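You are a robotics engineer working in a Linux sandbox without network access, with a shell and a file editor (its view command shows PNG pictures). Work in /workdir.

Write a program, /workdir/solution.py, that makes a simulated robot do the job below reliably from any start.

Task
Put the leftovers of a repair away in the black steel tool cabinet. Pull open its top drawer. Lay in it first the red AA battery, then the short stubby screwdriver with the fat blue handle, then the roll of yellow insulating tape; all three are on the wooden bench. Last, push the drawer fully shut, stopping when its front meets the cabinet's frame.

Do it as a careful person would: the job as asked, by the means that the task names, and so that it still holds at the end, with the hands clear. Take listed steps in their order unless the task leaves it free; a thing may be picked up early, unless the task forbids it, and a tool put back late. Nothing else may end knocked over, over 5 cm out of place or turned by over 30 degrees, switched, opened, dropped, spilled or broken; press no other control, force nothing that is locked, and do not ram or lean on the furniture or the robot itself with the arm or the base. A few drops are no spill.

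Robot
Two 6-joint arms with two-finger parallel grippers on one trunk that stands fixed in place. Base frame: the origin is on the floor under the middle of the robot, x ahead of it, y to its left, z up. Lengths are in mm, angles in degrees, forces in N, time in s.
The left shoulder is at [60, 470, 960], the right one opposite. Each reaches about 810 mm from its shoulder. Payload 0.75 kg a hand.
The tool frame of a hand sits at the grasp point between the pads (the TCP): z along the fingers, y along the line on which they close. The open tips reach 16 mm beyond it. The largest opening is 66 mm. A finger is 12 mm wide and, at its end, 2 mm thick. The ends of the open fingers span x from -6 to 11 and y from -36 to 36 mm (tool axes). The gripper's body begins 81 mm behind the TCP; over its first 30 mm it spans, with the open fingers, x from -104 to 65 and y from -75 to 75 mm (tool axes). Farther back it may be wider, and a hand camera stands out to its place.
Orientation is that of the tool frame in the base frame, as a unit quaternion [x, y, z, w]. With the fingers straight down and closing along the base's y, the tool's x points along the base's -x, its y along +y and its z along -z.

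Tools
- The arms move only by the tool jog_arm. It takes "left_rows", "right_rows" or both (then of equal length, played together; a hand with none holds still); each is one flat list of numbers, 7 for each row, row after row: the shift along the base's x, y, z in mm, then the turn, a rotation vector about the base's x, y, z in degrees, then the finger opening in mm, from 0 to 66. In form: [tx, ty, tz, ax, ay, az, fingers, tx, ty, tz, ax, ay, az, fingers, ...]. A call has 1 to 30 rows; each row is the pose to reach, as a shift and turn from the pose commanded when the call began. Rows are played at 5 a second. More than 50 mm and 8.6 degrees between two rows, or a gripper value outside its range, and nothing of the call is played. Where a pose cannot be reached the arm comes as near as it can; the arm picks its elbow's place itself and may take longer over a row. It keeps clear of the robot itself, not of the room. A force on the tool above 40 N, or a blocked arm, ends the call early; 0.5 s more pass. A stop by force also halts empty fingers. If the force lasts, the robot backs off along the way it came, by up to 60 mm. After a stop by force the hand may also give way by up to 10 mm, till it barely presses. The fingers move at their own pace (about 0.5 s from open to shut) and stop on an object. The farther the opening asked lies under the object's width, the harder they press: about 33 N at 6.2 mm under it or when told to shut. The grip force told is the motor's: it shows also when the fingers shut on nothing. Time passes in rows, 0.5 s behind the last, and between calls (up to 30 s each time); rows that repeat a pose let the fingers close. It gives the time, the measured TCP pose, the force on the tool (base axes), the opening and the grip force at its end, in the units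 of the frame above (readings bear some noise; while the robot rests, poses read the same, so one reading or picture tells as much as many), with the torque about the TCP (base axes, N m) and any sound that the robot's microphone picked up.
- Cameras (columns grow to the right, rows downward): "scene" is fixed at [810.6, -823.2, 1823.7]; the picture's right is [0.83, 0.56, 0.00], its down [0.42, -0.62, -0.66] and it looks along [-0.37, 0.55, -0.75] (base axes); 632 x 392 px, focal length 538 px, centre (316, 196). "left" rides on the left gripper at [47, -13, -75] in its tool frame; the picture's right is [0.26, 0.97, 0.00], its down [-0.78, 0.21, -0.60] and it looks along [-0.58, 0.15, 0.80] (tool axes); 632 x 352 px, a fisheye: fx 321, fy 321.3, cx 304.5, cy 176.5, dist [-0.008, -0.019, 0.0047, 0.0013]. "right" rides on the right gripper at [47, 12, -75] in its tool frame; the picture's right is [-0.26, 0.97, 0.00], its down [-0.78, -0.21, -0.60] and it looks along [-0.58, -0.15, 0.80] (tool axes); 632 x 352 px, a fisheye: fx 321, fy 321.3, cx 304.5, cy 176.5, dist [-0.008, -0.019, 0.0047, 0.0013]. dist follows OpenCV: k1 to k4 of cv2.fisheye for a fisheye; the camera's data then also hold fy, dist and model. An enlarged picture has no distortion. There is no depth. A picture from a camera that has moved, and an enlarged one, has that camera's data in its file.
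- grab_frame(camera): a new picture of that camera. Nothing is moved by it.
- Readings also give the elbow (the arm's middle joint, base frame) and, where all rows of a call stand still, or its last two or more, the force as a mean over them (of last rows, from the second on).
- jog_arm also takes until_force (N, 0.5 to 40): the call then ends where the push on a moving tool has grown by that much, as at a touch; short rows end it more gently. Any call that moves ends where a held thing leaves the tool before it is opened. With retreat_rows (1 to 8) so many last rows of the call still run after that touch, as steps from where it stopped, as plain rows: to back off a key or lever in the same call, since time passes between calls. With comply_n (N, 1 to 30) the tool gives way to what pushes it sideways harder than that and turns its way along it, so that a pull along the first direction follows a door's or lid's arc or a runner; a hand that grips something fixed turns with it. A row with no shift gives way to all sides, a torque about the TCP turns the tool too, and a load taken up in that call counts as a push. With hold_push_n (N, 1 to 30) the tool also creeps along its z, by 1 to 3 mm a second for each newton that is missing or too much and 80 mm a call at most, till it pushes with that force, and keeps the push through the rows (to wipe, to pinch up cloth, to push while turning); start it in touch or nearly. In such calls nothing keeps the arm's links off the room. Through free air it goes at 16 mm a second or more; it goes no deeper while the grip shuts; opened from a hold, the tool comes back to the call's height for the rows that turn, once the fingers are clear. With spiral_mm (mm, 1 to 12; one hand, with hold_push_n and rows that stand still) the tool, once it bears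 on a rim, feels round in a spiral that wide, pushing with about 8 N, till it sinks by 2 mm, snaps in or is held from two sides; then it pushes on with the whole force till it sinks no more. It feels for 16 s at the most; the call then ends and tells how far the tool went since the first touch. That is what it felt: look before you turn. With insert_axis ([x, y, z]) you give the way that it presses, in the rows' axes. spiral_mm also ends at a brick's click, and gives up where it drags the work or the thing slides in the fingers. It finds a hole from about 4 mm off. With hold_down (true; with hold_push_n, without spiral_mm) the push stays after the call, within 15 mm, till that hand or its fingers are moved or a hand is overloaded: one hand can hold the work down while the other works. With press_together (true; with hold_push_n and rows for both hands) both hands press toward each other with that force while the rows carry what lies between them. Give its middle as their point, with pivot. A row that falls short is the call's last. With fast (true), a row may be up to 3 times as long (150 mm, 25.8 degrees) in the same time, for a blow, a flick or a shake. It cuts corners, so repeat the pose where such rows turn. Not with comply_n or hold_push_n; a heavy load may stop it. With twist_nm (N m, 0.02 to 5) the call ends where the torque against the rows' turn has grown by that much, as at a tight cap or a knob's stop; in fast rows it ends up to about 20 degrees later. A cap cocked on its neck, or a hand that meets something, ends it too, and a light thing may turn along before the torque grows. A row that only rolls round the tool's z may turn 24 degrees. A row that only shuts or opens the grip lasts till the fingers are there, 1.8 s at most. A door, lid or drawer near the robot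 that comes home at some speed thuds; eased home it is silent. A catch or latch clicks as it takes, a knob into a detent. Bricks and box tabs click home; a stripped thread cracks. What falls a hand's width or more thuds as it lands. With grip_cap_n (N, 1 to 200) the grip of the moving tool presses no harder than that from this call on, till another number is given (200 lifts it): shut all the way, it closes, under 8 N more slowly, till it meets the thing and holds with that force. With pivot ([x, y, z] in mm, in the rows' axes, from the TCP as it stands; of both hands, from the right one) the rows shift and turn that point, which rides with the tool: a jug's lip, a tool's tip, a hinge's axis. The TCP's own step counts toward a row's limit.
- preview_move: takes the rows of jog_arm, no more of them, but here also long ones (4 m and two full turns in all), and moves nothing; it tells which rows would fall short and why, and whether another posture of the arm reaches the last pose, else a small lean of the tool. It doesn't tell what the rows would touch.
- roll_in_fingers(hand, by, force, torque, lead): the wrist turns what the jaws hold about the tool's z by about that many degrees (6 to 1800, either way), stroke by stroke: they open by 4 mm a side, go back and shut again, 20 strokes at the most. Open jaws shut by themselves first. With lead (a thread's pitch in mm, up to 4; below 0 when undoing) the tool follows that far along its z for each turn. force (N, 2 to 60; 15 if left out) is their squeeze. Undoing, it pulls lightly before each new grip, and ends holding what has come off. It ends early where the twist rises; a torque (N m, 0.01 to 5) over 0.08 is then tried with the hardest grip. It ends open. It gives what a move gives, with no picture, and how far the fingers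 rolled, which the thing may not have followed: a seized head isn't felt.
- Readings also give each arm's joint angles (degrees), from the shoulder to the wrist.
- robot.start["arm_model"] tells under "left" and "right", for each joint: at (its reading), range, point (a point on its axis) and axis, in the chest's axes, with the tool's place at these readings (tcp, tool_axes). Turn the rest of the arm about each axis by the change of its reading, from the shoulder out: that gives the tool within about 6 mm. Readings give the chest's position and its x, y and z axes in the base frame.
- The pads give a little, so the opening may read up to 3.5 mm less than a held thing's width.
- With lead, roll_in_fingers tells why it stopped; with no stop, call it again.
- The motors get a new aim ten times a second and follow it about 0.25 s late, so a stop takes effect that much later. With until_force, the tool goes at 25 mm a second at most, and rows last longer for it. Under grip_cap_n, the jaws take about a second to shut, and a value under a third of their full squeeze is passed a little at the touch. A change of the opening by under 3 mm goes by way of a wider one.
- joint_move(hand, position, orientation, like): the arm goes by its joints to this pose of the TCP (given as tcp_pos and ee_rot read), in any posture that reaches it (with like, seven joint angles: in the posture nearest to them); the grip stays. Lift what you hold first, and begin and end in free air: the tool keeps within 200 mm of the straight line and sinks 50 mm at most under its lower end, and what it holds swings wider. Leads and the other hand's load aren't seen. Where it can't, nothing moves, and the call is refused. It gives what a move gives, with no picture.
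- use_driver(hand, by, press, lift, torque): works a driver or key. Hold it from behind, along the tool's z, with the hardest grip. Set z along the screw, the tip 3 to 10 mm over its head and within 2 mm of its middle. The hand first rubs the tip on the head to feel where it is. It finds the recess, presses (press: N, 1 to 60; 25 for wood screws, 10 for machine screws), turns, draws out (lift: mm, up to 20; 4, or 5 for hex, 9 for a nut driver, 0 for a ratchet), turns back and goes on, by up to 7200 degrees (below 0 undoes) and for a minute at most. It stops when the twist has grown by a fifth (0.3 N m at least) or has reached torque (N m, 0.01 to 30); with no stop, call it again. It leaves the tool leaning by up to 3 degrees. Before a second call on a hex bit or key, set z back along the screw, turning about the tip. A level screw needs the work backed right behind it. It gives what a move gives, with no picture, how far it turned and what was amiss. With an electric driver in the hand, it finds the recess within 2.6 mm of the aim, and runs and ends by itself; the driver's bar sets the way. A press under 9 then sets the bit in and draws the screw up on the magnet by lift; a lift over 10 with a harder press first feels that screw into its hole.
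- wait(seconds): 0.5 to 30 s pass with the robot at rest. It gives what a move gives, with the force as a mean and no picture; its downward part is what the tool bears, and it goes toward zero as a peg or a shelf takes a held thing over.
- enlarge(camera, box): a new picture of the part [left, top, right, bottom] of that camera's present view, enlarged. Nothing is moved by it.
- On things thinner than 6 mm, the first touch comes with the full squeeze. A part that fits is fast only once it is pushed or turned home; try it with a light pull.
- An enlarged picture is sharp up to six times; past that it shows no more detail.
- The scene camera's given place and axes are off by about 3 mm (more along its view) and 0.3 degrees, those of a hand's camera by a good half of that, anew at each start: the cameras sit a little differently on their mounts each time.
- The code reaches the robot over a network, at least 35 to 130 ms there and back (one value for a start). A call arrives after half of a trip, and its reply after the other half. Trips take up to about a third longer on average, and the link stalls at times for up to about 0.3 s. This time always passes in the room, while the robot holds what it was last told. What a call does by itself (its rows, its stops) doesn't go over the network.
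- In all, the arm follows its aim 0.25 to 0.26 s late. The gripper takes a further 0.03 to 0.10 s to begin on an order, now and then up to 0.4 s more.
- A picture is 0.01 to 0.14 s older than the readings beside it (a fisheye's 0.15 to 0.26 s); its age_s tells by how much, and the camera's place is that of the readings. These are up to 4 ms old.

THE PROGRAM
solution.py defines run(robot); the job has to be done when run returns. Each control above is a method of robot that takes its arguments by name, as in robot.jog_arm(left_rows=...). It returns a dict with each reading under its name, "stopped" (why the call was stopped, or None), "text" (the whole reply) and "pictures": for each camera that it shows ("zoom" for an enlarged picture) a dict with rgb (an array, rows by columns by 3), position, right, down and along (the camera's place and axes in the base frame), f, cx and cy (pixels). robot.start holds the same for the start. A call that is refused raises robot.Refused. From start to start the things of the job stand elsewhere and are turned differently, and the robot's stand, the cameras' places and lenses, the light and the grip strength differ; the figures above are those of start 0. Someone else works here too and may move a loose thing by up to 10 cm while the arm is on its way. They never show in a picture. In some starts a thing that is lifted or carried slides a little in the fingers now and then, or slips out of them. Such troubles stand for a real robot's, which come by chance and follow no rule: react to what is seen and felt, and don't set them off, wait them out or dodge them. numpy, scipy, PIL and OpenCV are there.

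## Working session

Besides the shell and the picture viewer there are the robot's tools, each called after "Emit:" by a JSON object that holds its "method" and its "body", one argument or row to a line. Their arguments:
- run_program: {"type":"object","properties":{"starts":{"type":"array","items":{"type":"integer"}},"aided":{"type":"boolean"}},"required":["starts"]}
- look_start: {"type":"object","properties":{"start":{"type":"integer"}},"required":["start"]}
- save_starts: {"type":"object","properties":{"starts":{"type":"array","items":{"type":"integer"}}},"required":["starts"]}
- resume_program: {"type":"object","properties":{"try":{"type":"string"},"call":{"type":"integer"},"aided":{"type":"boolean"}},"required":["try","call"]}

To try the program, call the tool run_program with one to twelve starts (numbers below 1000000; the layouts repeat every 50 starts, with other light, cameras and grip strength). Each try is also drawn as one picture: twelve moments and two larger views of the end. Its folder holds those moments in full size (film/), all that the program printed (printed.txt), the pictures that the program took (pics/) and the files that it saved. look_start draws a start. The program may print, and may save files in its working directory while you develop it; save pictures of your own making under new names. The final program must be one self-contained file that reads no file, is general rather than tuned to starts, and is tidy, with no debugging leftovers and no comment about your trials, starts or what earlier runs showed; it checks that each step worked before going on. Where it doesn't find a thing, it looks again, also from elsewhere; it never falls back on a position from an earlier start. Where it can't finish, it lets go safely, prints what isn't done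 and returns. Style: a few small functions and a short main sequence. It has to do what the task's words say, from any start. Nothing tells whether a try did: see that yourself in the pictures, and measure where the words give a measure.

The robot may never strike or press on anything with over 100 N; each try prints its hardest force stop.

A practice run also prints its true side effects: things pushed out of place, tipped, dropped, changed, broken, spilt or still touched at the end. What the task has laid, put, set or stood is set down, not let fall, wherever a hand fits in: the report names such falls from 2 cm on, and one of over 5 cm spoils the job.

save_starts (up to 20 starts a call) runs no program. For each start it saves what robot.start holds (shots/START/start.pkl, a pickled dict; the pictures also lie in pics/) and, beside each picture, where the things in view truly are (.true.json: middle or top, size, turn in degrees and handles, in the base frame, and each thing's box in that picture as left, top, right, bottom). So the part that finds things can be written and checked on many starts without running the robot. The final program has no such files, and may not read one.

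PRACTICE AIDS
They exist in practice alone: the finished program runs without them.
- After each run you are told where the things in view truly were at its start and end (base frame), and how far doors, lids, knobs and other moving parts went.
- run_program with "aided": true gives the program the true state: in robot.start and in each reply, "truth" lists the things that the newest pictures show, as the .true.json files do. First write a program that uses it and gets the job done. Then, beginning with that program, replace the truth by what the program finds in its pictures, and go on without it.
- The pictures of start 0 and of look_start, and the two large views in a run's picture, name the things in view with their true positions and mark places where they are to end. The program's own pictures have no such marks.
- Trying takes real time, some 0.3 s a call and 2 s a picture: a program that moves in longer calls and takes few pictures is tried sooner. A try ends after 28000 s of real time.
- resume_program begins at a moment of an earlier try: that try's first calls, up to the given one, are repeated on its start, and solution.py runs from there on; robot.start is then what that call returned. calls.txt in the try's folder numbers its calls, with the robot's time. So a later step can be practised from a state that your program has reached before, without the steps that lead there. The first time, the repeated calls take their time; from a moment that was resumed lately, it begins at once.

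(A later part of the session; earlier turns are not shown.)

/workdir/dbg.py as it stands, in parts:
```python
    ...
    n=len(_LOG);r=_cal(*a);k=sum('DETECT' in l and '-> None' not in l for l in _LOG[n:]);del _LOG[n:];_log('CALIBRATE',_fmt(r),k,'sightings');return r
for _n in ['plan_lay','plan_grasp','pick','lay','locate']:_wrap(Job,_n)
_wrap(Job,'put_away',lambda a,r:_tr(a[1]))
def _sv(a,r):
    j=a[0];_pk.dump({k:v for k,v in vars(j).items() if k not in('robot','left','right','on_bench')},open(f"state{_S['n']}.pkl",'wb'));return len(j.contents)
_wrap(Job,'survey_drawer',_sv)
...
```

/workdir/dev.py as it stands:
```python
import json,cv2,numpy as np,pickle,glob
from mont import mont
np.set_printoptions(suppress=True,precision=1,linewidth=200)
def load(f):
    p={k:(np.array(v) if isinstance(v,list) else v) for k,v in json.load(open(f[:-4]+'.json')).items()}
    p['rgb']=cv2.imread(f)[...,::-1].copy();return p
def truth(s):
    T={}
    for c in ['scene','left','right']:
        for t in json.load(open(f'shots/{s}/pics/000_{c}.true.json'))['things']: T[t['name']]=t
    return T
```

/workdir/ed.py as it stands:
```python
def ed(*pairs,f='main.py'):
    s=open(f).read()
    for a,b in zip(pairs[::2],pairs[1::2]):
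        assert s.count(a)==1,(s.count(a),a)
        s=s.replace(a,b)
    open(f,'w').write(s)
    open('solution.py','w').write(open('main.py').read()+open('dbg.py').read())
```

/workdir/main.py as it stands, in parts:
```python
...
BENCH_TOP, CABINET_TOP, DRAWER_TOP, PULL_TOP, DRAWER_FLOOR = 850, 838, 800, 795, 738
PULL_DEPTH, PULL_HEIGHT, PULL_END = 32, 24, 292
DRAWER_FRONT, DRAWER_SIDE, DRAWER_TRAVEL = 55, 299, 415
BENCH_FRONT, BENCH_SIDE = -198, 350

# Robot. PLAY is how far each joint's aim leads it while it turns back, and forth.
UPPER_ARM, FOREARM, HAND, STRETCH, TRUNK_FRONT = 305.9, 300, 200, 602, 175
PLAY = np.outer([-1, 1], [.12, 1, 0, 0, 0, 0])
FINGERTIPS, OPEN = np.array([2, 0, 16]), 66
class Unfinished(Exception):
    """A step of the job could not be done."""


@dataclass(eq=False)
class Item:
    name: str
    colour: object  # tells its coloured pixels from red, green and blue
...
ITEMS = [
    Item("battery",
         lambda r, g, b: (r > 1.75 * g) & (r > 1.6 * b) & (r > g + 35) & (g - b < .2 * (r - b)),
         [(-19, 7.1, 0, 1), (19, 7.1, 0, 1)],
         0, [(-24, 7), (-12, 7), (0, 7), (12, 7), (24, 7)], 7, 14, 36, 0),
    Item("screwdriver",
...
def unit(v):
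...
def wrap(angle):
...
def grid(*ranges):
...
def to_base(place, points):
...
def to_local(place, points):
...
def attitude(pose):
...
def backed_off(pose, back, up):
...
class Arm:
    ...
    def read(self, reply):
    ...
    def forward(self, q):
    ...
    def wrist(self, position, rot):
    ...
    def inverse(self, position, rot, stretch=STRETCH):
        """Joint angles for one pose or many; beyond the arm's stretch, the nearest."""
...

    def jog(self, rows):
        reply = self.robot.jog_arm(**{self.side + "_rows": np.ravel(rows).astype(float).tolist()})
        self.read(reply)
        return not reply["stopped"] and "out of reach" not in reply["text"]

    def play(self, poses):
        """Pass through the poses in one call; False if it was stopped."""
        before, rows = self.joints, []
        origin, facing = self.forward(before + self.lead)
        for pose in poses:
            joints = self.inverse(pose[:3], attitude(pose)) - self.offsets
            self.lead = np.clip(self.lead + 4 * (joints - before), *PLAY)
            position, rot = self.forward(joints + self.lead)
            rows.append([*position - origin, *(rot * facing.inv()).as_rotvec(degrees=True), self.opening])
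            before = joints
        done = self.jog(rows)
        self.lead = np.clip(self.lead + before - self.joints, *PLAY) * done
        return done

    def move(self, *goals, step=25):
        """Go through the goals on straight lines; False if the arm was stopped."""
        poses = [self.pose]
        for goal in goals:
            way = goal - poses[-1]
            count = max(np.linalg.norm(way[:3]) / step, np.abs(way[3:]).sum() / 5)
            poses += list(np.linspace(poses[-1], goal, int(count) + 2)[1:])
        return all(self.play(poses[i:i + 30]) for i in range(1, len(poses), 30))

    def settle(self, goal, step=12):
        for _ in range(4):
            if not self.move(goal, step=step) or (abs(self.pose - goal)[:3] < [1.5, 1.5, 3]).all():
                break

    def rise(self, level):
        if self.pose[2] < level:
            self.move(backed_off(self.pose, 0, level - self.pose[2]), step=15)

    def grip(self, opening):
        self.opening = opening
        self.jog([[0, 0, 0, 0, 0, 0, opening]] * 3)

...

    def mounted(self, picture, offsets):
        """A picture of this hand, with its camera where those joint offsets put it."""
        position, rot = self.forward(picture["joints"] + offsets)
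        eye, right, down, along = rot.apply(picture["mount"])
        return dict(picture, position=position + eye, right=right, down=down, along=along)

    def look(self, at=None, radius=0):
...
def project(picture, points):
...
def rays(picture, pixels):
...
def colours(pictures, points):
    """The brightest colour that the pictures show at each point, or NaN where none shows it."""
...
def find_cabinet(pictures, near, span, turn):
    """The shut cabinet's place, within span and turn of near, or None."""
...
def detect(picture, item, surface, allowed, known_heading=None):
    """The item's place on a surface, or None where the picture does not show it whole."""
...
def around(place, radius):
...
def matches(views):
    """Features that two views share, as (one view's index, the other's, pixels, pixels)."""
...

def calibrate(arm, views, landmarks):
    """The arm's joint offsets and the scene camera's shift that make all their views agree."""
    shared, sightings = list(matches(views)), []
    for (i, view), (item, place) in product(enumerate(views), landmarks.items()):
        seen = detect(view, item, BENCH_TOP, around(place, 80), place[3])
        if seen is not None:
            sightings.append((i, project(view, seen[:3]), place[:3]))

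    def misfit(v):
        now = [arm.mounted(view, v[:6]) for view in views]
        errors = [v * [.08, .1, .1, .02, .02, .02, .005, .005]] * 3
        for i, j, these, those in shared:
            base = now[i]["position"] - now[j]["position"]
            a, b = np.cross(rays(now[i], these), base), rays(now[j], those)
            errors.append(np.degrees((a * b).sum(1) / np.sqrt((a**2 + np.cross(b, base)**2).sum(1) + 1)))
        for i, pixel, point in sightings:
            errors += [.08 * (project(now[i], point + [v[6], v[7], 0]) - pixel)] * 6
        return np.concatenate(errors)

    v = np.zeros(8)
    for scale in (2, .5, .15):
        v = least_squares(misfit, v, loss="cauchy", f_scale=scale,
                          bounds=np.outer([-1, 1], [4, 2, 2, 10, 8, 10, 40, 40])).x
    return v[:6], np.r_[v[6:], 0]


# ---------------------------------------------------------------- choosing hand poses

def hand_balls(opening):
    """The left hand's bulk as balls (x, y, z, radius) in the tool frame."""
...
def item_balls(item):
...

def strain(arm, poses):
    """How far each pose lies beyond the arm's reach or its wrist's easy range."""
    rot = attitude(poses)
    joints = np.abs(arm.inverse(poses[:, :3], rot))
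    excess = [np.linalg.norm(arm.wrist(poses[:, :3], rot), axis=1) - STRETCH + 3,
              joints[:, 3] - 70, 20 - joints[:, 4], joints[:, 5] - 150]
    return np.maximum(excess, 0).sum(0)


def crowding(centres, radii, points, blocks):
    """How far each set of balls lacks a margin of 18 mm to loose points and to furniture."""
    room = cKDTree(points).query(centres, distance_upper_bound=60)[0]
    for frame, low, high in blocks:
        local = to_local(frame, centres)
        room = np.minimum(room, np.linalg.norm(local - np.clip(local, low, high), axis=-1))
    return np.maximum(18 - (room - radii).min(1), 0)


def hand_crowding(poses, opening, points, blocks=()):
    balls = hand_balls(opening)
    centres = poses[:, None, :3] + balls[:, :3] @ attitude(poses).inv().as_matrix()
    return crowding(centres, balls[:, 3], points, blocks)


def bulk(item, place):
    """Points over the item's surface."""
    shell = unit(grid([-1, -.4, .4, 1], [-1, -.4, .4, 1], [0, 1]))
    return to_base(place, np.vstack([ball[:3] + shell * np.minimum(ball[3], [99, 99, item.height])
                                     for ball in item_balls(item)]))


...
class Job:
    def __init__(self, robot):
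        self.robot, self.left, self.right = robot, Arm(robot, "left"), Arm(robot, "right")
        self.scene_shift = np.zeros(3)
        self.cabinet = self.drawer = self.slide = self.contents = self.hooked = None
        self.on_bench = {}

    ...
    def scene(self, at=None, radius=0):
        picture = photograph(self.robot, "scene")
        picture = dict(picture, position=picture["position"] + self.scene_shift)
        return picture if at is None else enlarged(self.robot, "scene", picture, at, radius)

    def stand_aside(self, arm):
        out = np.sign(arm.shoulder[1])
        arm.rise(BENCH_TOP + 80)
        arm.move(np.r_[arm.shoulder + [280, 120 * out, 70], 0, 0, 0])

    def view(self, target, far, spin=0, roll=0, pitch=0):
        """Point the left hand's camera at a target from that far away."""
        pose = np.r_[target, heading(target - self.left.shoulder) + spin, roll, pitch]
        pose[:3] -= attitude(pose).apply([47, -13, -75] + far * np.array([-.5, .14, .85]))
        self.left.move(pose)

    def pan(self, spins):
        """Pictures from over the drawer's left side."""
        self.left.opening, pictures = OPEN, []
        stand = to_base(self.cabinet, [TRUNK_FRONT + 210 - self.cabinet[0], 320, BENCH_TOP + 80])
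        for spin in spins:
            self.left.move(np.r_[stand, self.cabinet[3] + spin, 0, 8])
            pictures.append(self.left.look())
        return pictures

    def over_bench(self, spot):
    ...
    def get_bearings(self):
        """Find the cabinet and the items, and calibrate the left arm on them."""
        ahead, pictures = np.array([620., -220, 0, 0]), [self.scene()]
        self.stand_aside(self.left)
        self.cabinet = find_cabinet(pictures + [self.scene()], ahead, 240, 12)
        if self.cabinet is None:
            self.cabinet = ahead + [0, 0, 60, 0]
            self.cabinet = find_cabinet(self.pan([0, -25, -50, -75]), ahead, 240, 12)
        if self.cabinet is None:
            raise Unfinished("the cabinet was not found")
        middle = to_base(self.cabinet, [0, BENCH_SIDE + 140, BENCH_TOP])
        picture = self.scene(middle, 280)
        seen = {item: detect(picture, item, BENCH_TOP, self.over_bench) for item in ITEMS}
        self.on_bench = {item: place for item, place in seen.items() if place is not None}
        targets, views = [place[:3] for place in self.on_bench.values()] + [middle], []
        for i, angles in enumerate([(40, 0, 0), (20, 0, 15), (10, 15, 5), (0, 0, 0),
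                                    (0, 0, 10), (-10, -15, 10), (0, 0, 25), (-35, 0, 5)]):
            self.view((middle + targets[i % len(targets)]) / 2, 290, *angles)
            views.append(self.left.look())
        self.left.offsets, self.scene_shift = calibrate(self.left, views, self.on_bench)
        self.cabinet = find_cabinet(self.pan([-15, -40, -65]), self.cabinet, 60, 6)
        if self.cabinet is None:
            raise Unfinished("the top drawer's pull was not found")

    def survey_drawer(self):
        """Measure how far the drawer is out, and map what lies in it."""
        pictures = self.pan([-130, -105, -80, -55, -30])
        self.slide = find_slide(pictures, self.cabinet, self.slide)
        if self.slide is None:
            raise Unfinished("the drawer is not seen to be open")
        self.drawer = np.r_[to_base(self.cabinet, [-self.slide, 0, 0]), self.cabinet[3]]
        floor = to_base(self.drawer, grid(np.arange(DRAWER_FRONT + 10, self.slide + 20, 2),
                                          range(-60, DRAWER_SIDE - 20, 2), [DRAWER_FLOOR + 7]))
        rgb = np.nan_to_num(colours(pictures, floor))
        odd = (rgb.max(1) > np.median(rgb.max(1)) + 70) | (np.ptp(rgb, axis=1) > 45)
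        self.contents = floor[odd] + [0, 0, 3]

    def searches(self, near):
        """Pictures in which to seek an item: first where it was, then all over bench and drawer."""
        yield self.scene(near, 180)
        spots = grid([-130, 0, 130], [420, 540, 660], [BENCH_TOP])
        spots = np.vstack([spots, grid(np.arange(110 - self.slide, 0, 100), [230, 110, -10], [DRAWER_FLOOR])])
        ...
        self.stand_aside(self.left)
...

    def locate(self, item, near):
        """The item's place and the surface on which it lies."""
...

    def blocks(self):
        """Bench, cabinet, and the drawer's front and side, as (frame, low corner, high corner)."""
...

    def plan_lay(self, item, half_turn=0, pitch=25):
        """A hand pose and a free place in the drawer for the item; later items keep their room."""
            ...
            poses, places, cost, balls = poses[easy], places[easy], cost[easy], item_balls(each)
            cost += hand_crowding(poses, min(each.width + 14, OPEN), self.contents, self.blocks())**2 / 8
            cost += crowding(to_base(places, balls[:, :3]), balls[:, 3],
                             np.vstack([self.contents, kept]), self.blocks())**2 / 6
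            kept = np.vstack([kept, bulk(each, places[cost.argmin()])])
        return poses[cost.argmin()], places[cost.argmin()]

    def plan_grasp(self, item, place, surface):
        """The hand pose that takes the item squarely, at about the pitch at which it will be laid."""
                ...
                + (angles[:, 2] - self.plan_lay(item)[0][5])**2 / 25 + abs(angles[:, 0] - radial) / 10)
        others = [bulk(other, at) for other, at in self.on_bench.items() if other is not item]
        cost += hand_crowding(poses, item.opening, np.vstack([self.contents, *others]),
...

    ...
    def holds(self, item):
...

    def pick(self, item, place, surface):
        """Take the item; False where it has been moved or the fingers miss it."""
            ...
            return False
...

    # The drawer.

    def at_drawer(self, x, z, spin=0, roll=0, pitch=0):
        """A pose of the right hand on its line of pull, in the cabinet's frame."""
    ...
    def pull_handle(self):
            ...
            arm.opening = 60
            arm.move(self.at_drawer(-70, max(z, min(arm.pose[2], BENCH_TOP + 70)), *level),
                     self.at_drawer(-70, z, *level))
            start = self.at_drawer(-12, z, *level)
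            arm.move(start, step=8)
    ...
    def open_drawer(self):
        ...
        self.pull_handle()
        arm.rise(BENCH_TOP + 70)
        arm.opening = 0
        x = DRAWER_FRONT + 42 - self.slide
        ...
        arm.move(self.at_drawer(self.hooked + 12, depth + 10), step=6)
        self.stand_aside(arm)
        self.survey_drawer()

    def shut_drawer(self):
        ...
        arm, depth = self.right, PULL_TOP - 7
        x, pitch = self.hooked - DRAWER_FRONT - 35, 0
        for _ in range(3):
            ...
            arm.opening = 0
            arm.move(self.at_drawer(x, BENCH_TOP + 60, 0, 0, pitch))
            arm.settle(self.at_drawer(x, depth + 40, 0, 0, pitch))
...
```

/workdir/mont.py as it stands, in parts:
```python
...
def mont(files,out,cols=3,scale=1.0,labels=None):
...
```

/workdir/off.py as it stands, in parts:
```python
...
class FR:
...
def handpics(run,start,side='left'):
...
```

```bash
cd /workdir && cp main.py tmp/main_v1.py && python3 - <<'EOF'
from ed import ed
s=open('main.py').read()
def between(a,b): 
    i=s.index(a);return s[i:s.index(b,i)]
ed(
"UPPER_ARM, FOREARM, HAND, STRETCH, TRUNK_FRONT = 305.9, 300, 200, 602, 175",
"UPPER_ARM, FOREARM, HAND, STRETCH, MOST_LEAN, TRUNK_FRONT = 305.9, 300, 200, 602, 80, 175",
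'''    """A step of the job could not be done."""
''','''    """A step of the job could not be done."""


class Stopped(Unfinished):
    """A move ended early."""
''',
between("    def jog(self, rows):","    def mounted("),
'''    def jog(self, rows):
        """Play the rows; gives why they were stopped, or None."""
        reply = self.robot.jog_arm(**{self.side + "_rows": np.ravel(rows).astype(float).tolist()})
        self.read(reply)
        if "out of reach" in reply["text"]:
            raise Stopped(f"a pose is out of the {self.side} arm's reach")
        return reply["stopped"]

    def follow(self, path):
        """Pass through true joint angles in one call; gives why it was stopped, or None."""
        before, rows = self.joints, []
        origin, facing = self.forward(before + self.lead)
        for joints in path - self.offsets:
            self.lead = np.clip(self.lead + 4 * (joints - before), *PLAY)
            position, rot = self.forward(joints + self.lead)
            rows.append([*position - origin, *(rot * facing.inv()).as_rotvec(degrees=True), self.opening])
            before = joints
        stopped = self.jog(rows)
        self.lead = np.clip(self.lead + before - self.joints, *PLAY) * (not stopped)
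        return stopped

    def travel(self, path):
        for i in range(0, len(path), 30):
            stopped = self.follow(path[i:i + 30])
            if stopped:
                raise Stopped(f"the {self.side} arm was stopped ({stopped})")

    def aim(self, poses):
        return self.inverse(poses[..., :3], attitude(poses))

    def swing(self, goal):
        """Go to the goal through free air, all joints turning evenly."""
        start, end = self.joints + self.offsets, self.aim(goal)
        count = np.linalg.norm((end - start) * [.5, 1, .4, .25, .25, .2])
        self.travel(np.linspace(start, end, int(count) + 2)[1:])

    def move(self, goal, step=20):
        """Go to the goal on a straight line."""
        way = goal - self.pose
        count = max(np.linalg.norm(way[:3]) / step, np.abs(way[3:]).sum() / 5)
        self.travel(self.aim(np.linspace(self.pose, goal, int(count) + 2)[1:]))

    def settle(self, goal, step=12):
        for _ in range(4):
            if (abs(self.pose - goal)[:3] > [1.5, 1.5, 3.5]).any():
                self.move(goal, step)

    def rise(self, level, step=15):
        goal = backed_off(self.pose, 0, level - self.pose[2])
        for _ in range(2):
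            if self.pose[2] < level - 5:
                self.move(goal, step)

    def grip(self, opening):
        self.opening = opening
        self.jog([[0, 0, 0, 0, 0, 0, opening]] * 3)

    def feel(self, start, way, step=3):
        """Creep from start along way till the hand stalls or is pushed back; False if it never is."""
        along, gone, push = unit(np.array(way, float)), [], []
        while not gone or gone[-1] < np.linalg.norm(way):
            gone.append((self.pose - start)[:3] @ along)
            push.append(-self.force @ along)
            if len(gone) > 3 and (gone[-1] - gone[-4] < step or push[-1] - push[-3] > 12):
                return True
            if self.follow(self.aim(start + np.r_[along * (gone[-1] + step), 0, 0, 0])[None]):
                return True
        return False

    def touch_down(self, start, depth):
        """Feel downward square to the forearm, so that the elbow alone does it."""
        swing, lean, bend = self.aim(start)[:3]
        return self.feel(start, Rot.from_euler("ZY", [swing, min(lean + bend - 90, 25)], degrees=True).apply([0, 0, -depth]))

''',
between("def calibrate(","# ---------------------------------------------------------------- choosing"),
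'''def calibrate(arm, views, landmarks):
    """The arm's joint offsets that make its views agree with each other and with items on the bench."""
    shared, sightings = list(matches(views)), []
    for (i, view), (k, (item, place)) in product(enumerate(views), enumerate(landmarks.items())):
        seen = detect(view, item, BENCH_TOP, around(place, 60), place[3])
        if seen is not None:
            sightings.append((i, k, project(view, seen[:3]), np.r_[place[:2], BENCH_TOP + item.height]))

    def misfit(v):
        now, shifts = [arm.mounted(view, v[:6]) for view in views], v[6:].reshape(-1, 2)
        errors = [v[:6] * [.08, .1, .1, .02, .02, .02]] * 3 + [v[6:] * .008]
        for i, j, these, those in shared:
            base = now[i]["position"] - now[j]["position"]
            a, b = np.cross(rays(now[i], these), base), rays(now[j], those)
            errors.append(np.degrees((a * b).sum(1) / np.sqrt((a**2 + np.cross(b, base)**2).sum(1) + 1)))
        for i, k, pixel, point in sightings:
            errors += [.08 * (project(now[i], point + [*shifts[k], 0]) - pixel)] * 6
        return np.concatenate(errors)

    limits = np.r_[4, 2, 2, 10, 8, 10, [60] * 2 * len(landmarks)]
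    v = np.zeros(len(limits))
    for scale in (2, .5, .15):
        v = least_squares(misfit, v, loss="cauchy", f_scale=scale, bounds=(-limits, limits), max_nfev=30).x
    return v[:6]


''',
between("def strain(","def bulk("),
'''def strain(arm, poses):
    """How far each pose lies beyond the arm's reach or its wrist's easy range."""
    joints = np.abs(arm.aim(poses) - arm.offsets)
    excess = [joints[:, 1] - MOST_LEAN, 18 - joints[:, 2], joints[:, 3] - 70, 17 - joints[:, 4], joints[:, 5] - 150,
              np.linalg.norm(arm.wrist(poses[:, :3], attitude(poses)), axis=1) - STRETCH]
    return np.maximum(excess, 0).sum(0)


def crowding(centres, radii, points, blocks):
    """The cost of each set of balls coming within 18 mm of loose points or, worse, of furniture."""
    def lack(room):
        return np.maximum(18 - (room - radii).min(1), 0)**2
    cost = lack(cKDTree(points).query(centres, distance_upper_bound=60)[0]) / 10
    for frame, low, high in blocks:
        local = to_local(frame, centres)
        cost += lack(np.linalg.norm(local - np.clip(local, low, high), axis=-1)) / 4
    return cost


def hand_crowding(poses, opening, points, blocks):
    balls = hand_balls(opening)
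    centres = poses[:, None, :3] + balls[:, :3] @ attitude(poses).inv().as_matrix()
    return crowding(centres, balls[:, 3], points, blocks)


''',
"        self.scene_shift = np.zeros(3)\n","",
'        picture = dict(picture, position=picture["position"] + self.scene_shift)\n',"",
"self.left.offsets, self.scene_shift = calibrate","self.left.offsets = calibrate",
"arm.move(np.r_[arm.shoulder + [280, 120 * out, 70], 0, 0, 0])","arm.swing(np.r_[arm.shoulder + [280, 120 * out, 70], 0, 0, 0])",
"        self.left.move(pose)\n","        self.left.swing(pose)\n",
"self.left.move(np.r_[stand,","self.left.swing(np.r_[stand,",
between("        floor = to_base(self.drawer, grid(","    def searches"),
'''        xs, ys = np.arange(DRAWER_FRONT + 10, self.slide + 20, 1.5), np.arange(-60, DRAWER_SIDE - 20, 1.5)
        floor = to_base(self.drawer, grid(xs, ys, [DRAWER_FLOOR + 7])).reshape(len(xs), len(ys), 3)
        rgb = np.nan_to_num(colours(pictures, floor)).astype(np.uint8)
        self.contents = floor[cv2.absdiff(rgb, cv2.medianBlur(rgb, 31)).max(-1) > 40]

''',
between("            cost += hand_crowding(poses, min(each","            kept = np.vstack"),
'''            cost += hand_crowding(poses, min(each.width + 14, OPEN), self.loose(), self.blocks())
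            cost += crowding(to_base(places, balls[:, :3]), balls[:, 3], np.vstack([self.loose(), kept]), self.blocks())
''',
between("        others = [bulk(other","        return poses[cost.argmin()]\n"),
'''        cost += hand_crowding(poses, item.opening, self.loose(), self.blocks() if surface == DRAWER_FLOOR else ())
''',
"    def blocks(self):",'''    def loose(self):
        """Points over the loose things that hand and load keep clear of."""
        return np.vstack([self.contents, *(bulk(item, place) for item, place in self.places.items())])

    def blocks(self):''',
between("    def pick(self","    # The drawer."),
'''    def sight(self, item, place, surface):
        """Hover before the item and measure it from close by; gives its place and a grasp, or None."""
        arm = self.left
        for _ in range(3):
            grasp = self.plan_grasp(item, place, surface)
            hover = backed_off(grasp, 20 + 50 * np.tan(np.radians(grasp[5])), 55)
            arm.rise(CARRY_LEVEL)
            arm.swing(backed_off(hover, 0, BENCH_TOP - surface + 20))
            arm.settle(hover)
            seen = detect(arm.look(place[:3], 75), item, surface, around(place, 70), place[3])
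            if seen is None:
                break
            shift, place = seen - place, seen
            if np.linalg.norm(shift) < 25:
                return place, grasp + [*shift[:3], 0, 0, 0]
        return None

    def pick(self, item, grasp):
        arm = self.left
        arm.opening = item.opening
        arm.move(backed_off(grasp, item.run_in, 40), step=12)
        arm.settle(backed_off(grasp, item.run_in, 12), step=8)
        arm.settle(backed_off(grasp, 0, 10), step=4)
        arm.feel(grasp, [0, 0, -12])
        arm.grip(0)
        return self.holds(item)

    def lay(self, item, place):
        """Carry the held item into the drawer and set it down; gives its place, or None if it is lost."""
        arm = self.left
        pose, place = self.plan_lay(item, 180 * (abs(wrap(arm.pose[3] - place[3])) > 90), arm.pose[5])
        legs = [lambda: arm.rise(CARRY_LEVEL, step=10),
                lambda: arm.swing(backed_off(pose, 12, CARRY_LEVEL - pose[2])),
                lambda: arm.settle(backed_off(pose, 0, 70)),
                lambda: arm.move(backed_off(pose, 0, 20), step=8)]
        for leg in legs:
            leg()
            if not self.holds(item):
                return None
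        if not arm.touch_down(backed_off(pose, 0, 8), 30):
            raise Unfinished("the drawer's floor was not felt")
        return place if self.holds(item) else None

    def release(self):
        arm = self.left
        if arm.opening == 0:
            arm.grip(min(arm.gap + 12, OPEN))
        arm.rise(arm.pose[2] + 35, step=6)
        arm.rise(CARRY_LEVEL)
        arm.opening = OPEN

    def put_away(self, item):
        arm = self.left
        near = self.places.pop(item, to_base(self.cabinet, [0, BENCH_SIDE + 140, BENCH_TOP]))[:3]
        for _ in range(8):
            laid = None
            try:
                sighted = self.sight(item, *self.locate(item, near))
                if sighted and self.pick(item, sighted[1]):
                    laid = self.lay(item, sighted[0])
            except Stopped:
                if arm.opening == 0 and self.holds(item):
                    raise
            near = np.r_[arm.pose[:2], BENCH_TOP if self.over_bench(arm.pose[:3]) else DRAWER_FLOOR]
            self.release()
            if laid is not None:
                self.places[item] = laid
                return self.survey_drawer()
        raise Unfinished(f"the {item.name} could not be carried")

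''',
"BENCH_FRONT, BENCH_SIDE = -198, 350","BENCH_FRONT, BENCH_SIDE, CARRY_LEVEL = -198, 350, 920",
"DRAWER_FRONT, DRAWER_SIDE, DRAWER_TRAVEL = 55, 299, 415","DRAWER_FRONT, DRAWER_SIDE, DRAWER_TRAVEL = 50, 303, 415",
'''            arm.move(self.at_drawer(-70, max(z, min(arm.pose[2], BENCH_TOP + 70)), *level),
                     self.at_drawer(-70, z, *level))
''','''            arm.move(self.at_drawer(-70, max(z, min(arm.pose[2], CARRY_LEVEL)), *level), step=25)
            arm.move(self.at_drawer(-70, z, *level))
''',
between("        arm.rise(BENCH_TOP + 70)\n        arm.opening = 0","        self.stand_aside(arm)\n        self.survey_drawer()"),
'''        arm.rise(CARRY_LEVEL)
        arm.grip(0)
        x = DRAWER_FRONT + 38 - self.slide
        arm.move(self.at_drawer(x, CARRY_LEVEL))
        arm.settle(self.at_drawer(x, depth))
        end = max(TRUNK_FRONT + 113 - self.cabinet[0], DRAWER_FRONT + 15 - DRAWER_TRAVEL)
        arm.move(self.at_drawer(end + 20, depth), step=8)
        arm.move(self.at_drawer(end, depth), step=3)
        self.hooked = to_local(self.cabinet, arm.pose[:3])[0]
        self.slide = DRAWER_FRONT + 15 - self.hooked
        arm.settle(self.at_drawer(self.hooked + 12, depth + 10), step=6)
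''',
"x, pitch = self.hooked - DRAWER_FRONT - 35, 0","x, pitch = self.hooked - DRAWER_FRONT - 33, 0",
"arm.move(self.at_drawer(x, BENCH_TOP + 60, 0, 0, pitch))","arm.swing(self.at_drawer(x, CARRY_LEVEL, 0, 0, pitch))",
)
s=open('main.py').read().replace('self.on_bench','self.places');open('main.py','w').write(s)
ed("'on_bench')","'places')","['plan_lay','plan_grasp','pick','lay','locate']","['plan_lay','plan_grasp','pick','lay','locate','sight']",
"_pk.dump({k:v","_pk.dump(dict(offsets=j.left.offsets,places={i.name:p for i,p in j.places.items()})|{k:v",f='dbg.py')
EOF
cat > t14.py <<'EOF'
from off import *
import time
a,P=handpics('runs/012_start0',0)
S={ITEMS[0]:np.array([378.1,282.8,857,25.]),ITEMS[1]:np.array([521.2,212.9,867,185.]),ITEMS[2]:np.array([619.1,188.2,859.8,0])}
t=time.time();o=calibrate(a,P[:8],S);print(o,time.time()-t, a.forward(P[0]['joints']+o)[0]-a.forward(P[0]['joints'])[0])
j=Job(FR(0));j.left.offsets=o;V=[a.mounted(p,o) for p in P]
j.cabinet=find_cabinet(V[8:11],np.array([544.,-310,0,0]),60,6);j.slide=300;j.pan=lambda s:V[11:16];j.survey_drawer();print(j.cabinet,j.slide,len(j.contents))
loc=to_local(j.drawer,j.contents);np.save('tmp/contents.npy',loc)
EOF
python3 t14.py; cat > t15.py <<'EOF'
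from off import *
import time
loc=np.load('tmp/contents.npy');ims=[]
for H,half in product([(544,-315),(594,-265),(644,-215),(544,-365)],[0,180]):
    j=Job(FR(0));j.cabinet=np.array([*H,0,0.]);j.slide=min(H[0]-226,415);j.drawer=j.cabinet-[j.slide,0,0,0];j.contents=to_base(j.drawer,loc)
    im=np.full((400,480,3),255,'u1');px=lambda p:tuple((to_local(j.drawer,p)[:2]*[1,-1]+[10,370]).astype(int).tolist())
    cv2.rectangle(im,(60,67),(int(j.slide+40),500),(0,0,0));cv2.line(im,(0,20),(500,20),(0,80,160))
    for p in j.contents:cv2.circle(im,px(p),1,(90,90,90),-1)
    for it,c in zip(ITEMS,[(0,0,255),(255,0,0),(0,180,200)]):
        t=time.time();p0=j.plan_lay(it)[0];pose,pl=j.plan_lay(it,half*(it is ITEMS[1]),p0[5]);j.places[it]=pl
        print(H,half,it.name,pose,to_local(j.drawer,pl[:3])[:2],j.left.aim(pose).round(),round(time.time()-t,1))
        for b in item_balls(it):cv2.circle(im,px(to_base(pl,b[:3])),int(b[3]),c,2)
        for b in hand_balls(min(it.width+14,66)):
            q=pose[:3]+attitude(pose).apply(b[:3])
            if q[2]-b[3]<800:cv2.circle(im,px(q),int(b[3]),c,1)
    ims.append(im)
mont(ims,'tmp/m.png',4,.85)
EOF
python3 t15.py
```

```text
[ 1.1 -0.8  0.6 -2.1  1.9  4.1] 1.8699398040771484 [-6.8  7.1  2.9]
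[ 552.  -313.3    0.     0.2] 307.0 2189
(544, -315) 0 battery [483.9 -95.2 754.8 -43.    0.   40. ] [262. 216.] [-55.  79.  32.  16.  30. -23.] 3.2
(544, -315) 0 screwdriver [ 457.6 -117.3  754.8  -55.9    0.    40. ] [230. 200.] [-56.  79.  32.  -0.  29.   0.] 2.7
(544, -315) 0 tape [ 382.8 -175.   753.6  -73.5    0.    50. ] [158. 136.] [-61.  80.  36. -34.  18.  41.] 1.9
(544, -315) 180 battery [483.9 -95.2 754.8 -43.    0.   40. ] [262. 216.] [-55.  79.  32.  16.  30. -23.] 3.2
(544, -315) 180 screwdriver [ 426.2 -124.8  754.8  -38.5    0.    40. ] [198. 192.] [-63.  79.  33.  28.  34. -43.] 2.7
(544, -315) 180 tape [ 382.8 -175.   753.6  -73.5    0.    50. ] [158. 136.] [-61.  80.  36. -34.  18.  41.] 1.7
(594, -265) 0 battery [ 437.  -132.3  754.8  -58.     0.    40. ] [214. 128.] [-58.  80.  31.   0.  29.   0.] 4.2
(594, -265) 0 screwdriver [ 377.  -138.9  755.4  -62.5    0.    30. ] [150. 128.] [-62.  79.  28.   0.  43.  -0.] 3.5
(594, -265) 0 tape [502.6 -55.3 755.4 -49.9   0.   30. ] [278. 208.] [-50.  79.  28.   0.  43.   0.] 2.5
(594, -265) 180 battery [ 437.  -132.3  754.8  -58.     0.    40. ] [214. 128.] [-58.  80.  31.   0.  29.   0.] 4.1
(594, -265) 180 screwdriver [ 369.  -138.9  755.4  -63.1    0.    30. ] [142. 128.] [-63.  78.  31.   0.  41.  -0.] 3.5
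(594, -265) 180 tape [502.6 -55.3 755.4 -49.9   0.   30. ] [278. 208.] [-50.  79.  28.   0.  43.   0.] 2.5
(644, -215) 0 battery [409.6 -92.7 755.5 -58.1   0.   25. ] [182. 120.] [-58.  75.  35.  -0.  45.   0.] 5.0
(644, -215) 0 screwdriver [ 363.9 -128.8  755.5  -63.1    0.    25. ] [134.  88.] [-63.  78.  28.   0.  48.   0.] 4.3
(644, -215) 0 tape [506.   -5.9 755.5 -46.9   0.   25. ] [278. 208.] [-47.  72.  41.   0.  42.  -0.] 3.0
(644, -215) 180 battery [409.6 -92.7 755.5 -58.1   0.   25. ] [182. 120.] [-58.  75.  35.  -0.  45.   0.] 4.7
(644, -215) 180 screwdriver [ 363.9 -128.8  755.5  -63.1    0.    25. ] [134.  88.] [-63.  78.  28.   0.  48.   0.] 4.2
(644, -215) 180 tape [506.   -5.9 755.5 -46.9   0.   25. ] [278. 208.] [-47.  72.  41.   0.  42.  -0.] 3.0
(544, -365) 0 battery [ 328.2 -123.3  755.4  -95.8    0.    20. ] [102. 240.] [-62.  80.  24. -13.  60.  38.] 2.5
(544, -365) 0 screwdriver [ 343.8 -127.   755.5  -94.5    0.    25. ] [118. 240.] [-60.  79.  27. -17.  54.  41.] 1.8
(544, -365) 0 tape [ 344.1 -123.5  755.5  -94.5    0.    25. ] [118. 240.] [-60.  78.  29. -17.  53.  42.] 1.0
(544, -365) 180 battery [ 328.2 -123.3  755.4  -95.8    0.    20. ] [102. 240.] [-62.  80.  24. -13.  60.  38.] 2.6
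(544, -365) 180 screwdriver [ 377.4 -150.9  755.1  -53.     0.    35. ] [150. 216.] [-65.  79.  29.  11.  37. -19.] 1.9
(544, -365) 180 tape [ 382.4 -161.9  754.8  -63.     0.    40. ] [158. 200.] [-63.  80.  31.  -0.  29.   0.] 1.1
```

View /workdir/tmp/m.png

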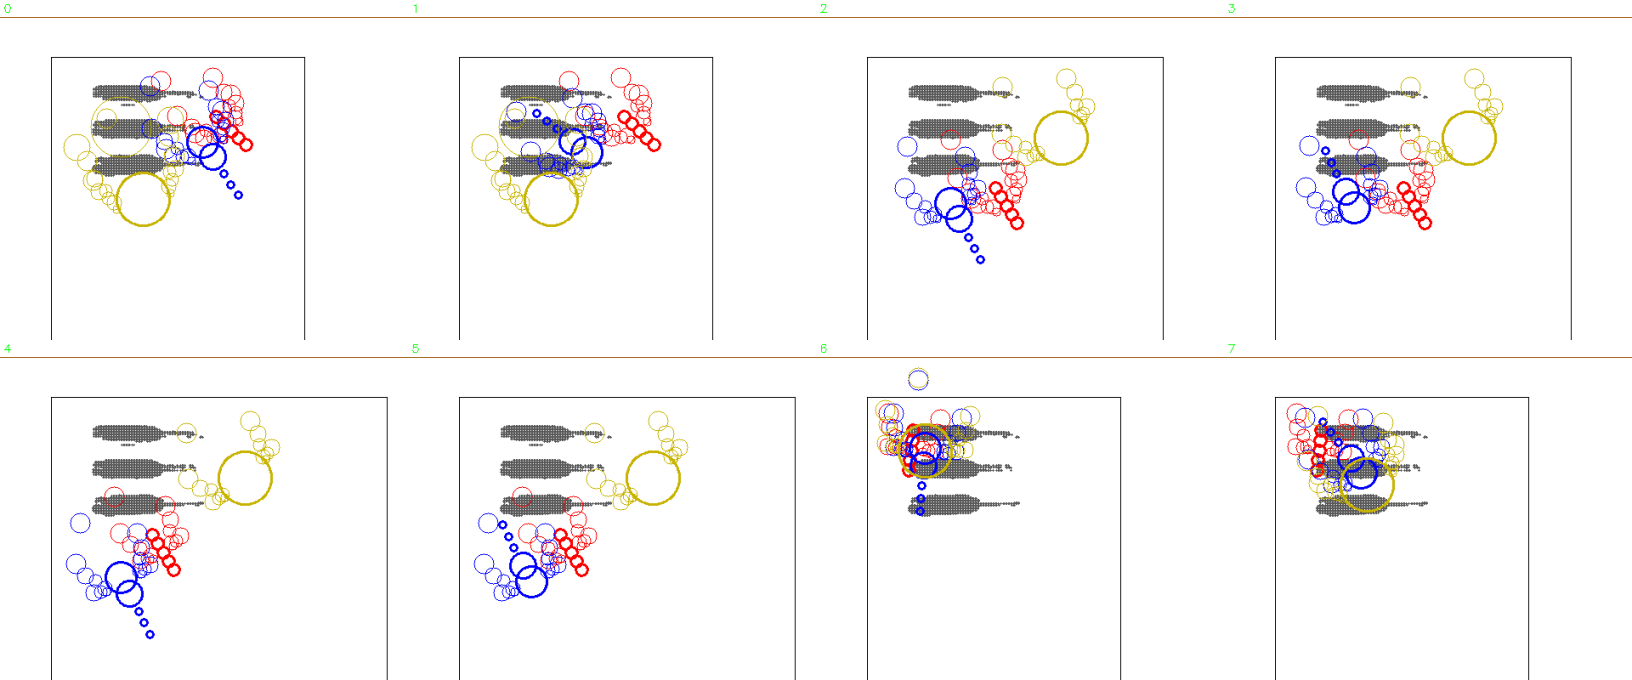

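```bash
cd /workdir; cat > lg.py <<'EOF'
import sys,re,glob
pat=sys.argv[2] if len(sys.argv)>2 else 'CALIB|FIND_|FEEL|GRIP left 0|PUT_AWAY|SIGHT|!!|Error|File|-> None TRUE'
for d in sorted(glob.glob(f'runs/{sys.argv[1]}*/log.txt')):
    print('==',d)
    for l in open(d):
        if re.search(pat,l):
            l=re.sub(r'\s+',' ',l).replace('[ ','[').replace('. ',' ').replace(' ]',']').replace('(the readings are from after the stop)','').replace('; the commanded pose is now the measured one','')
            print(l[:int(sys.argv[3]) if len(sys.argv)>3 else 260])
EOF
```

```text
(no output)
```

Emit:
{"method": "run_program", "body": {
  "starts": [0,4,19],
  "aided": true
}}

```text
start 0: the program ran to its end; ended at 674 s after 338 calls; force stops 1, the hardest at 40 N; side effects: none; picture: runs/014_start0/film.png
truly, at the start (base frame, mm): top drawer cabinet drawer middle [737.0, -315.0, 751.0], slid to 0.0 (shut 0.0, open 435.0); aa battery middle [384.0, 274.0, 857.0], turned -163.0 degrees; stubby screwdriver middle [495.0, 199.0, 866.0], turned -174.0 degrees; insulating tape middle [618.0, 178.0, 859.0], turned 140.0 degrees; solder sucker plunger middle [698.0, 101.0, 865.0], slid to -0.0 (shut 0.0, open 36.0)
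truly, at the end (base frame, mm): top drawer cabinet drawer middle [717.0, -315.0, 751.0], slid to 19.9 (shut 0.0, open 435.0); stubby screwdriver middle [648.0, -93.0, 766.0], turned 89.0 degrees; insulating tape middle [698.0, -170.0, 753.0], turned 113.0 degrees; yellow front shell middle [684.0, -520.0, 846.0], turned -90.0 degrees; pry tool middle [716.0, 445.0, 852.0], turned -94.0 degrees
truly, parts that move: top drawer cabinet drawer slides from 0 (shut) to 435 (open) mm: 0 at the start, 0 to 313.1 on the way, 19.9 at the end; solder sucker plunger slides from 0 (shut) to 36 (open) mm: -0 at the start, -0 to -0 on the way, -0 at the end; tweezers leg turns from 0 (shut) to 4 (open) degrees: -0 at the start, -0 to -0 on the way, -0 at the end; solder sucker release button slides from 0 (shut) to 2 (open) mm: -0 at the start, -0 to -0 on the way, -0 at the end; forceps arm turns from 0 (shut) to 32 (open) degrees: 0 at the start, 0 to 0 on the way, 0 at the end; holder cradle turns from 0 (shut) to 40 (open) degrees: -0 at the start, -0 to -0 on the way, -0 at the end; long holder jaw slides from 0 (shut) to 8 (open) mm: 0 at the start, 0 to 0 on the way, 0 at the end; second drawer cabinet drawer slides from 0 (shut) to 435 (open) mm: 0 at the start, 0 to 0 on the way, 0 at the end
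Stopped: the drawer does not go home. Not done: shut the drawer.

start 4: the program ran to its end; ended at 63 s after 24 calls; force stops 1, the hardest at 40 N; side effects: none; picture: runs/014_start4/film.png
truly, at the start (base frame, mm): top drawer cabinet drawer middle [837.0, -215.0, 751.0], slid to 0.0 (shut 0.0, open 435.0); aa battery middle [462.0, 239.0, 857.0], turned 11.0 degrees; stubby screwdriver middle [623.0, 243.0, 866.0], turned 67.0 degrees; insulating tape middle [738.0, 349.0, 859.0], turned -177.0 degrees
truly, at the end (base frame, mm): top drawer cabinet drawer middle [837.0, -215.0, 751.0], slid to 0.0 (shut 0.0, open 435.0); aa battery middle [462.0, 239.0, 857.0], turned 11.0 degrees; stubby screwdriver middle [623.0, 243.0, 866.0], turned 67.0 degrees; insulating tape middle [738.0, 349.0, 859.0], turned -177.0 degrees
truly, parts that move: top drawer cabinet drawer slides from 0 (shut) to 435 (open) mm: 0 at the start, 0 to 0 on the way, 0 at the end; tweezers leg turns from 0 (shut) to 4 (open) degrees: -0 at the start, -0 to -0 on the way, -0 at the end; solder sucker plunger slides from 0 (shut) to 36 (open) mm: -0 at the start, -0 to -0 on the way, -0 at the end; forceps arm turns from 0 (shut) to 32 (open) degrees: 0 at the start, 0 to 0 on the way, 0 at the end; tilt lock knob turns from 0 (shut) to 180 (open) degrees: 0 at the start, 0 to 0 on the way, 0 at the end
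Stopped: the left arm was stopped (stopped in row 12 (left hand): the force on the tool passed its limit at 40 N (the readings are from after the stop); the commanded pose is now the measured one). Not done: find the cabinet; open the top drawer; lay the battery in the drawer; lay the screwdriver in the drawer; lay the tape in the drawer; shut the drawer.

start 19: the program ran to its end; ended at 532 s after 303 calls; force stops 0; side effects: none; picture: runs/014_start19/film.png
truly, at the start (base frame, mm): top drawer cabinet drawer middle [887.0, -265.0, 751.0], slid to 0.0 (shut 0.0, open 435.0); aa battery middle [592.0, 108.0, 857.0], turned 42.0 degrees; stubby screwdriver middle [595.0, 231.0, 866.0], turned -106.0 degrees; insulating tape middle [708.0, 258.0, 859.0], turned 152.0 degrees
truly, at the end (base frame, mm): top drawer cabinet drawer middle [845.0, -265.0, 751.0], slid to 41.5 (shut 0.0, open 435.0); aa battery middle [767.0, -126.0, 745.0], turned -71.0 degrees; stubby screwdriver middle [926.0, -61.0, 754.0], turned -36.0 degrees; insulating tape middle [824.0, -128.0, 747.0], turned 103.0 degrees; precision screwdriver middle [815.0, -85.0, 744.0], turned 2.0 degrees; precision screwdriver middle [815.0, -45.0, 744.0], turned 0.0 degrees; precision screwdriver middle [815.0, -5.0, 744.0], turned -2.0 degrees; second drawer cabinet drawer middle [887.0, -265.0, 673.0], slid to 0.0 (shut 0.0, open 435.0); yellow front shell middle [834.0, -470.0, 846.0], turned -90.0 degrees; new filter cassette middle [994.0, -210.0, 836.0], turned -90.0 degrees; solder sucker plunger middle [848.0, 151.0, 865.0], slid to -0.0 (shut 0.0, open 36.0); pry tool middle [815.0, -485.0, 740.0], turned 2.0 degrees; third drawer cabinet drawer middle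 [887.0, -265.0, 595.0], slid to 0.0 (shut 0.0, open 435.0); pry tool middle [815.0, -520.0, 740.0], turned -3.0 degrees; solder sucker release button middle [903.0, 159.0, 876.0], slid to -0.0 (shut 0.0, open 2.0); forceps arm middle [949.0, 119.0, 857.0], turned to 0.0 degrees (shut 0.0, open 32.0)
truly, parts that move: top drawer cabinet drawer slides from 0 (shut) to 435 (open) mm: 0 at the start, 0 to 406.5 on the way, 41.5 at the end; tweezers leg turns from 0 (shut) to 4 (open) degrees: -0 at the start, -0 to -0 on the way, -0 at the end; solder sucker plunger slides from 0 (shut) to 36 (open) mm: -0 at the start, -0 to -0 on the way, -0 at the end; solder sucker release button slides from 0 (shut) to 2 (open) mm: -0 at the start, -0 to -0 on the way, -0 at the end; forceps arm turns from 0 (shut) to 32 (open) degrees: 0 at the start, 0 to 0 on the way, 0 at the end; holder cradle turns from 0 (shut) to 40 (open) degrees: -0 at the start, -0 to -0 on the way, -0 at the end; tilt lock knob turns from 0 (shut) to 180 (open) degrees: 0 at the start, 0 to 0 on the way, 0 at the end; second drawer cabinet drawer slides from 0 (shut) to 435 (open) mm: 0 at the start, 0 to 0 on the way, 0 at the end
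Stopped: a pose is out of the right arm's reach. Not done: shut the drawer.
le "solution.py", line 201, in rise
    self.move(goal, step)
    ~~~~~~~~~^^^^^^^^^^^^
  File "solution.py", line 190, in move
    self.travel(self.aim(np.linspace(self.pose, goal, int(count) + 2)[1:]))
    ~~~~~~~~~~~^^^^^^^^^^^^^^^^^^^^^^^^^^^^^^^^^^^^^^^^^^^^^^^^^^^^^^^^^^^^
  File "solution.py", line 173, in travel
    stopped = self.follow(path[i:i + 30])
  File "solution.py", line 167, in follow
    stopped = self.jog(rows)
  File "solution.py", line 155, in jog
    raise Stopped(f"a pose is out of the {self.side} arm's reach")
<run_path>.Stopped: a pose is out of the right arm's reach
```

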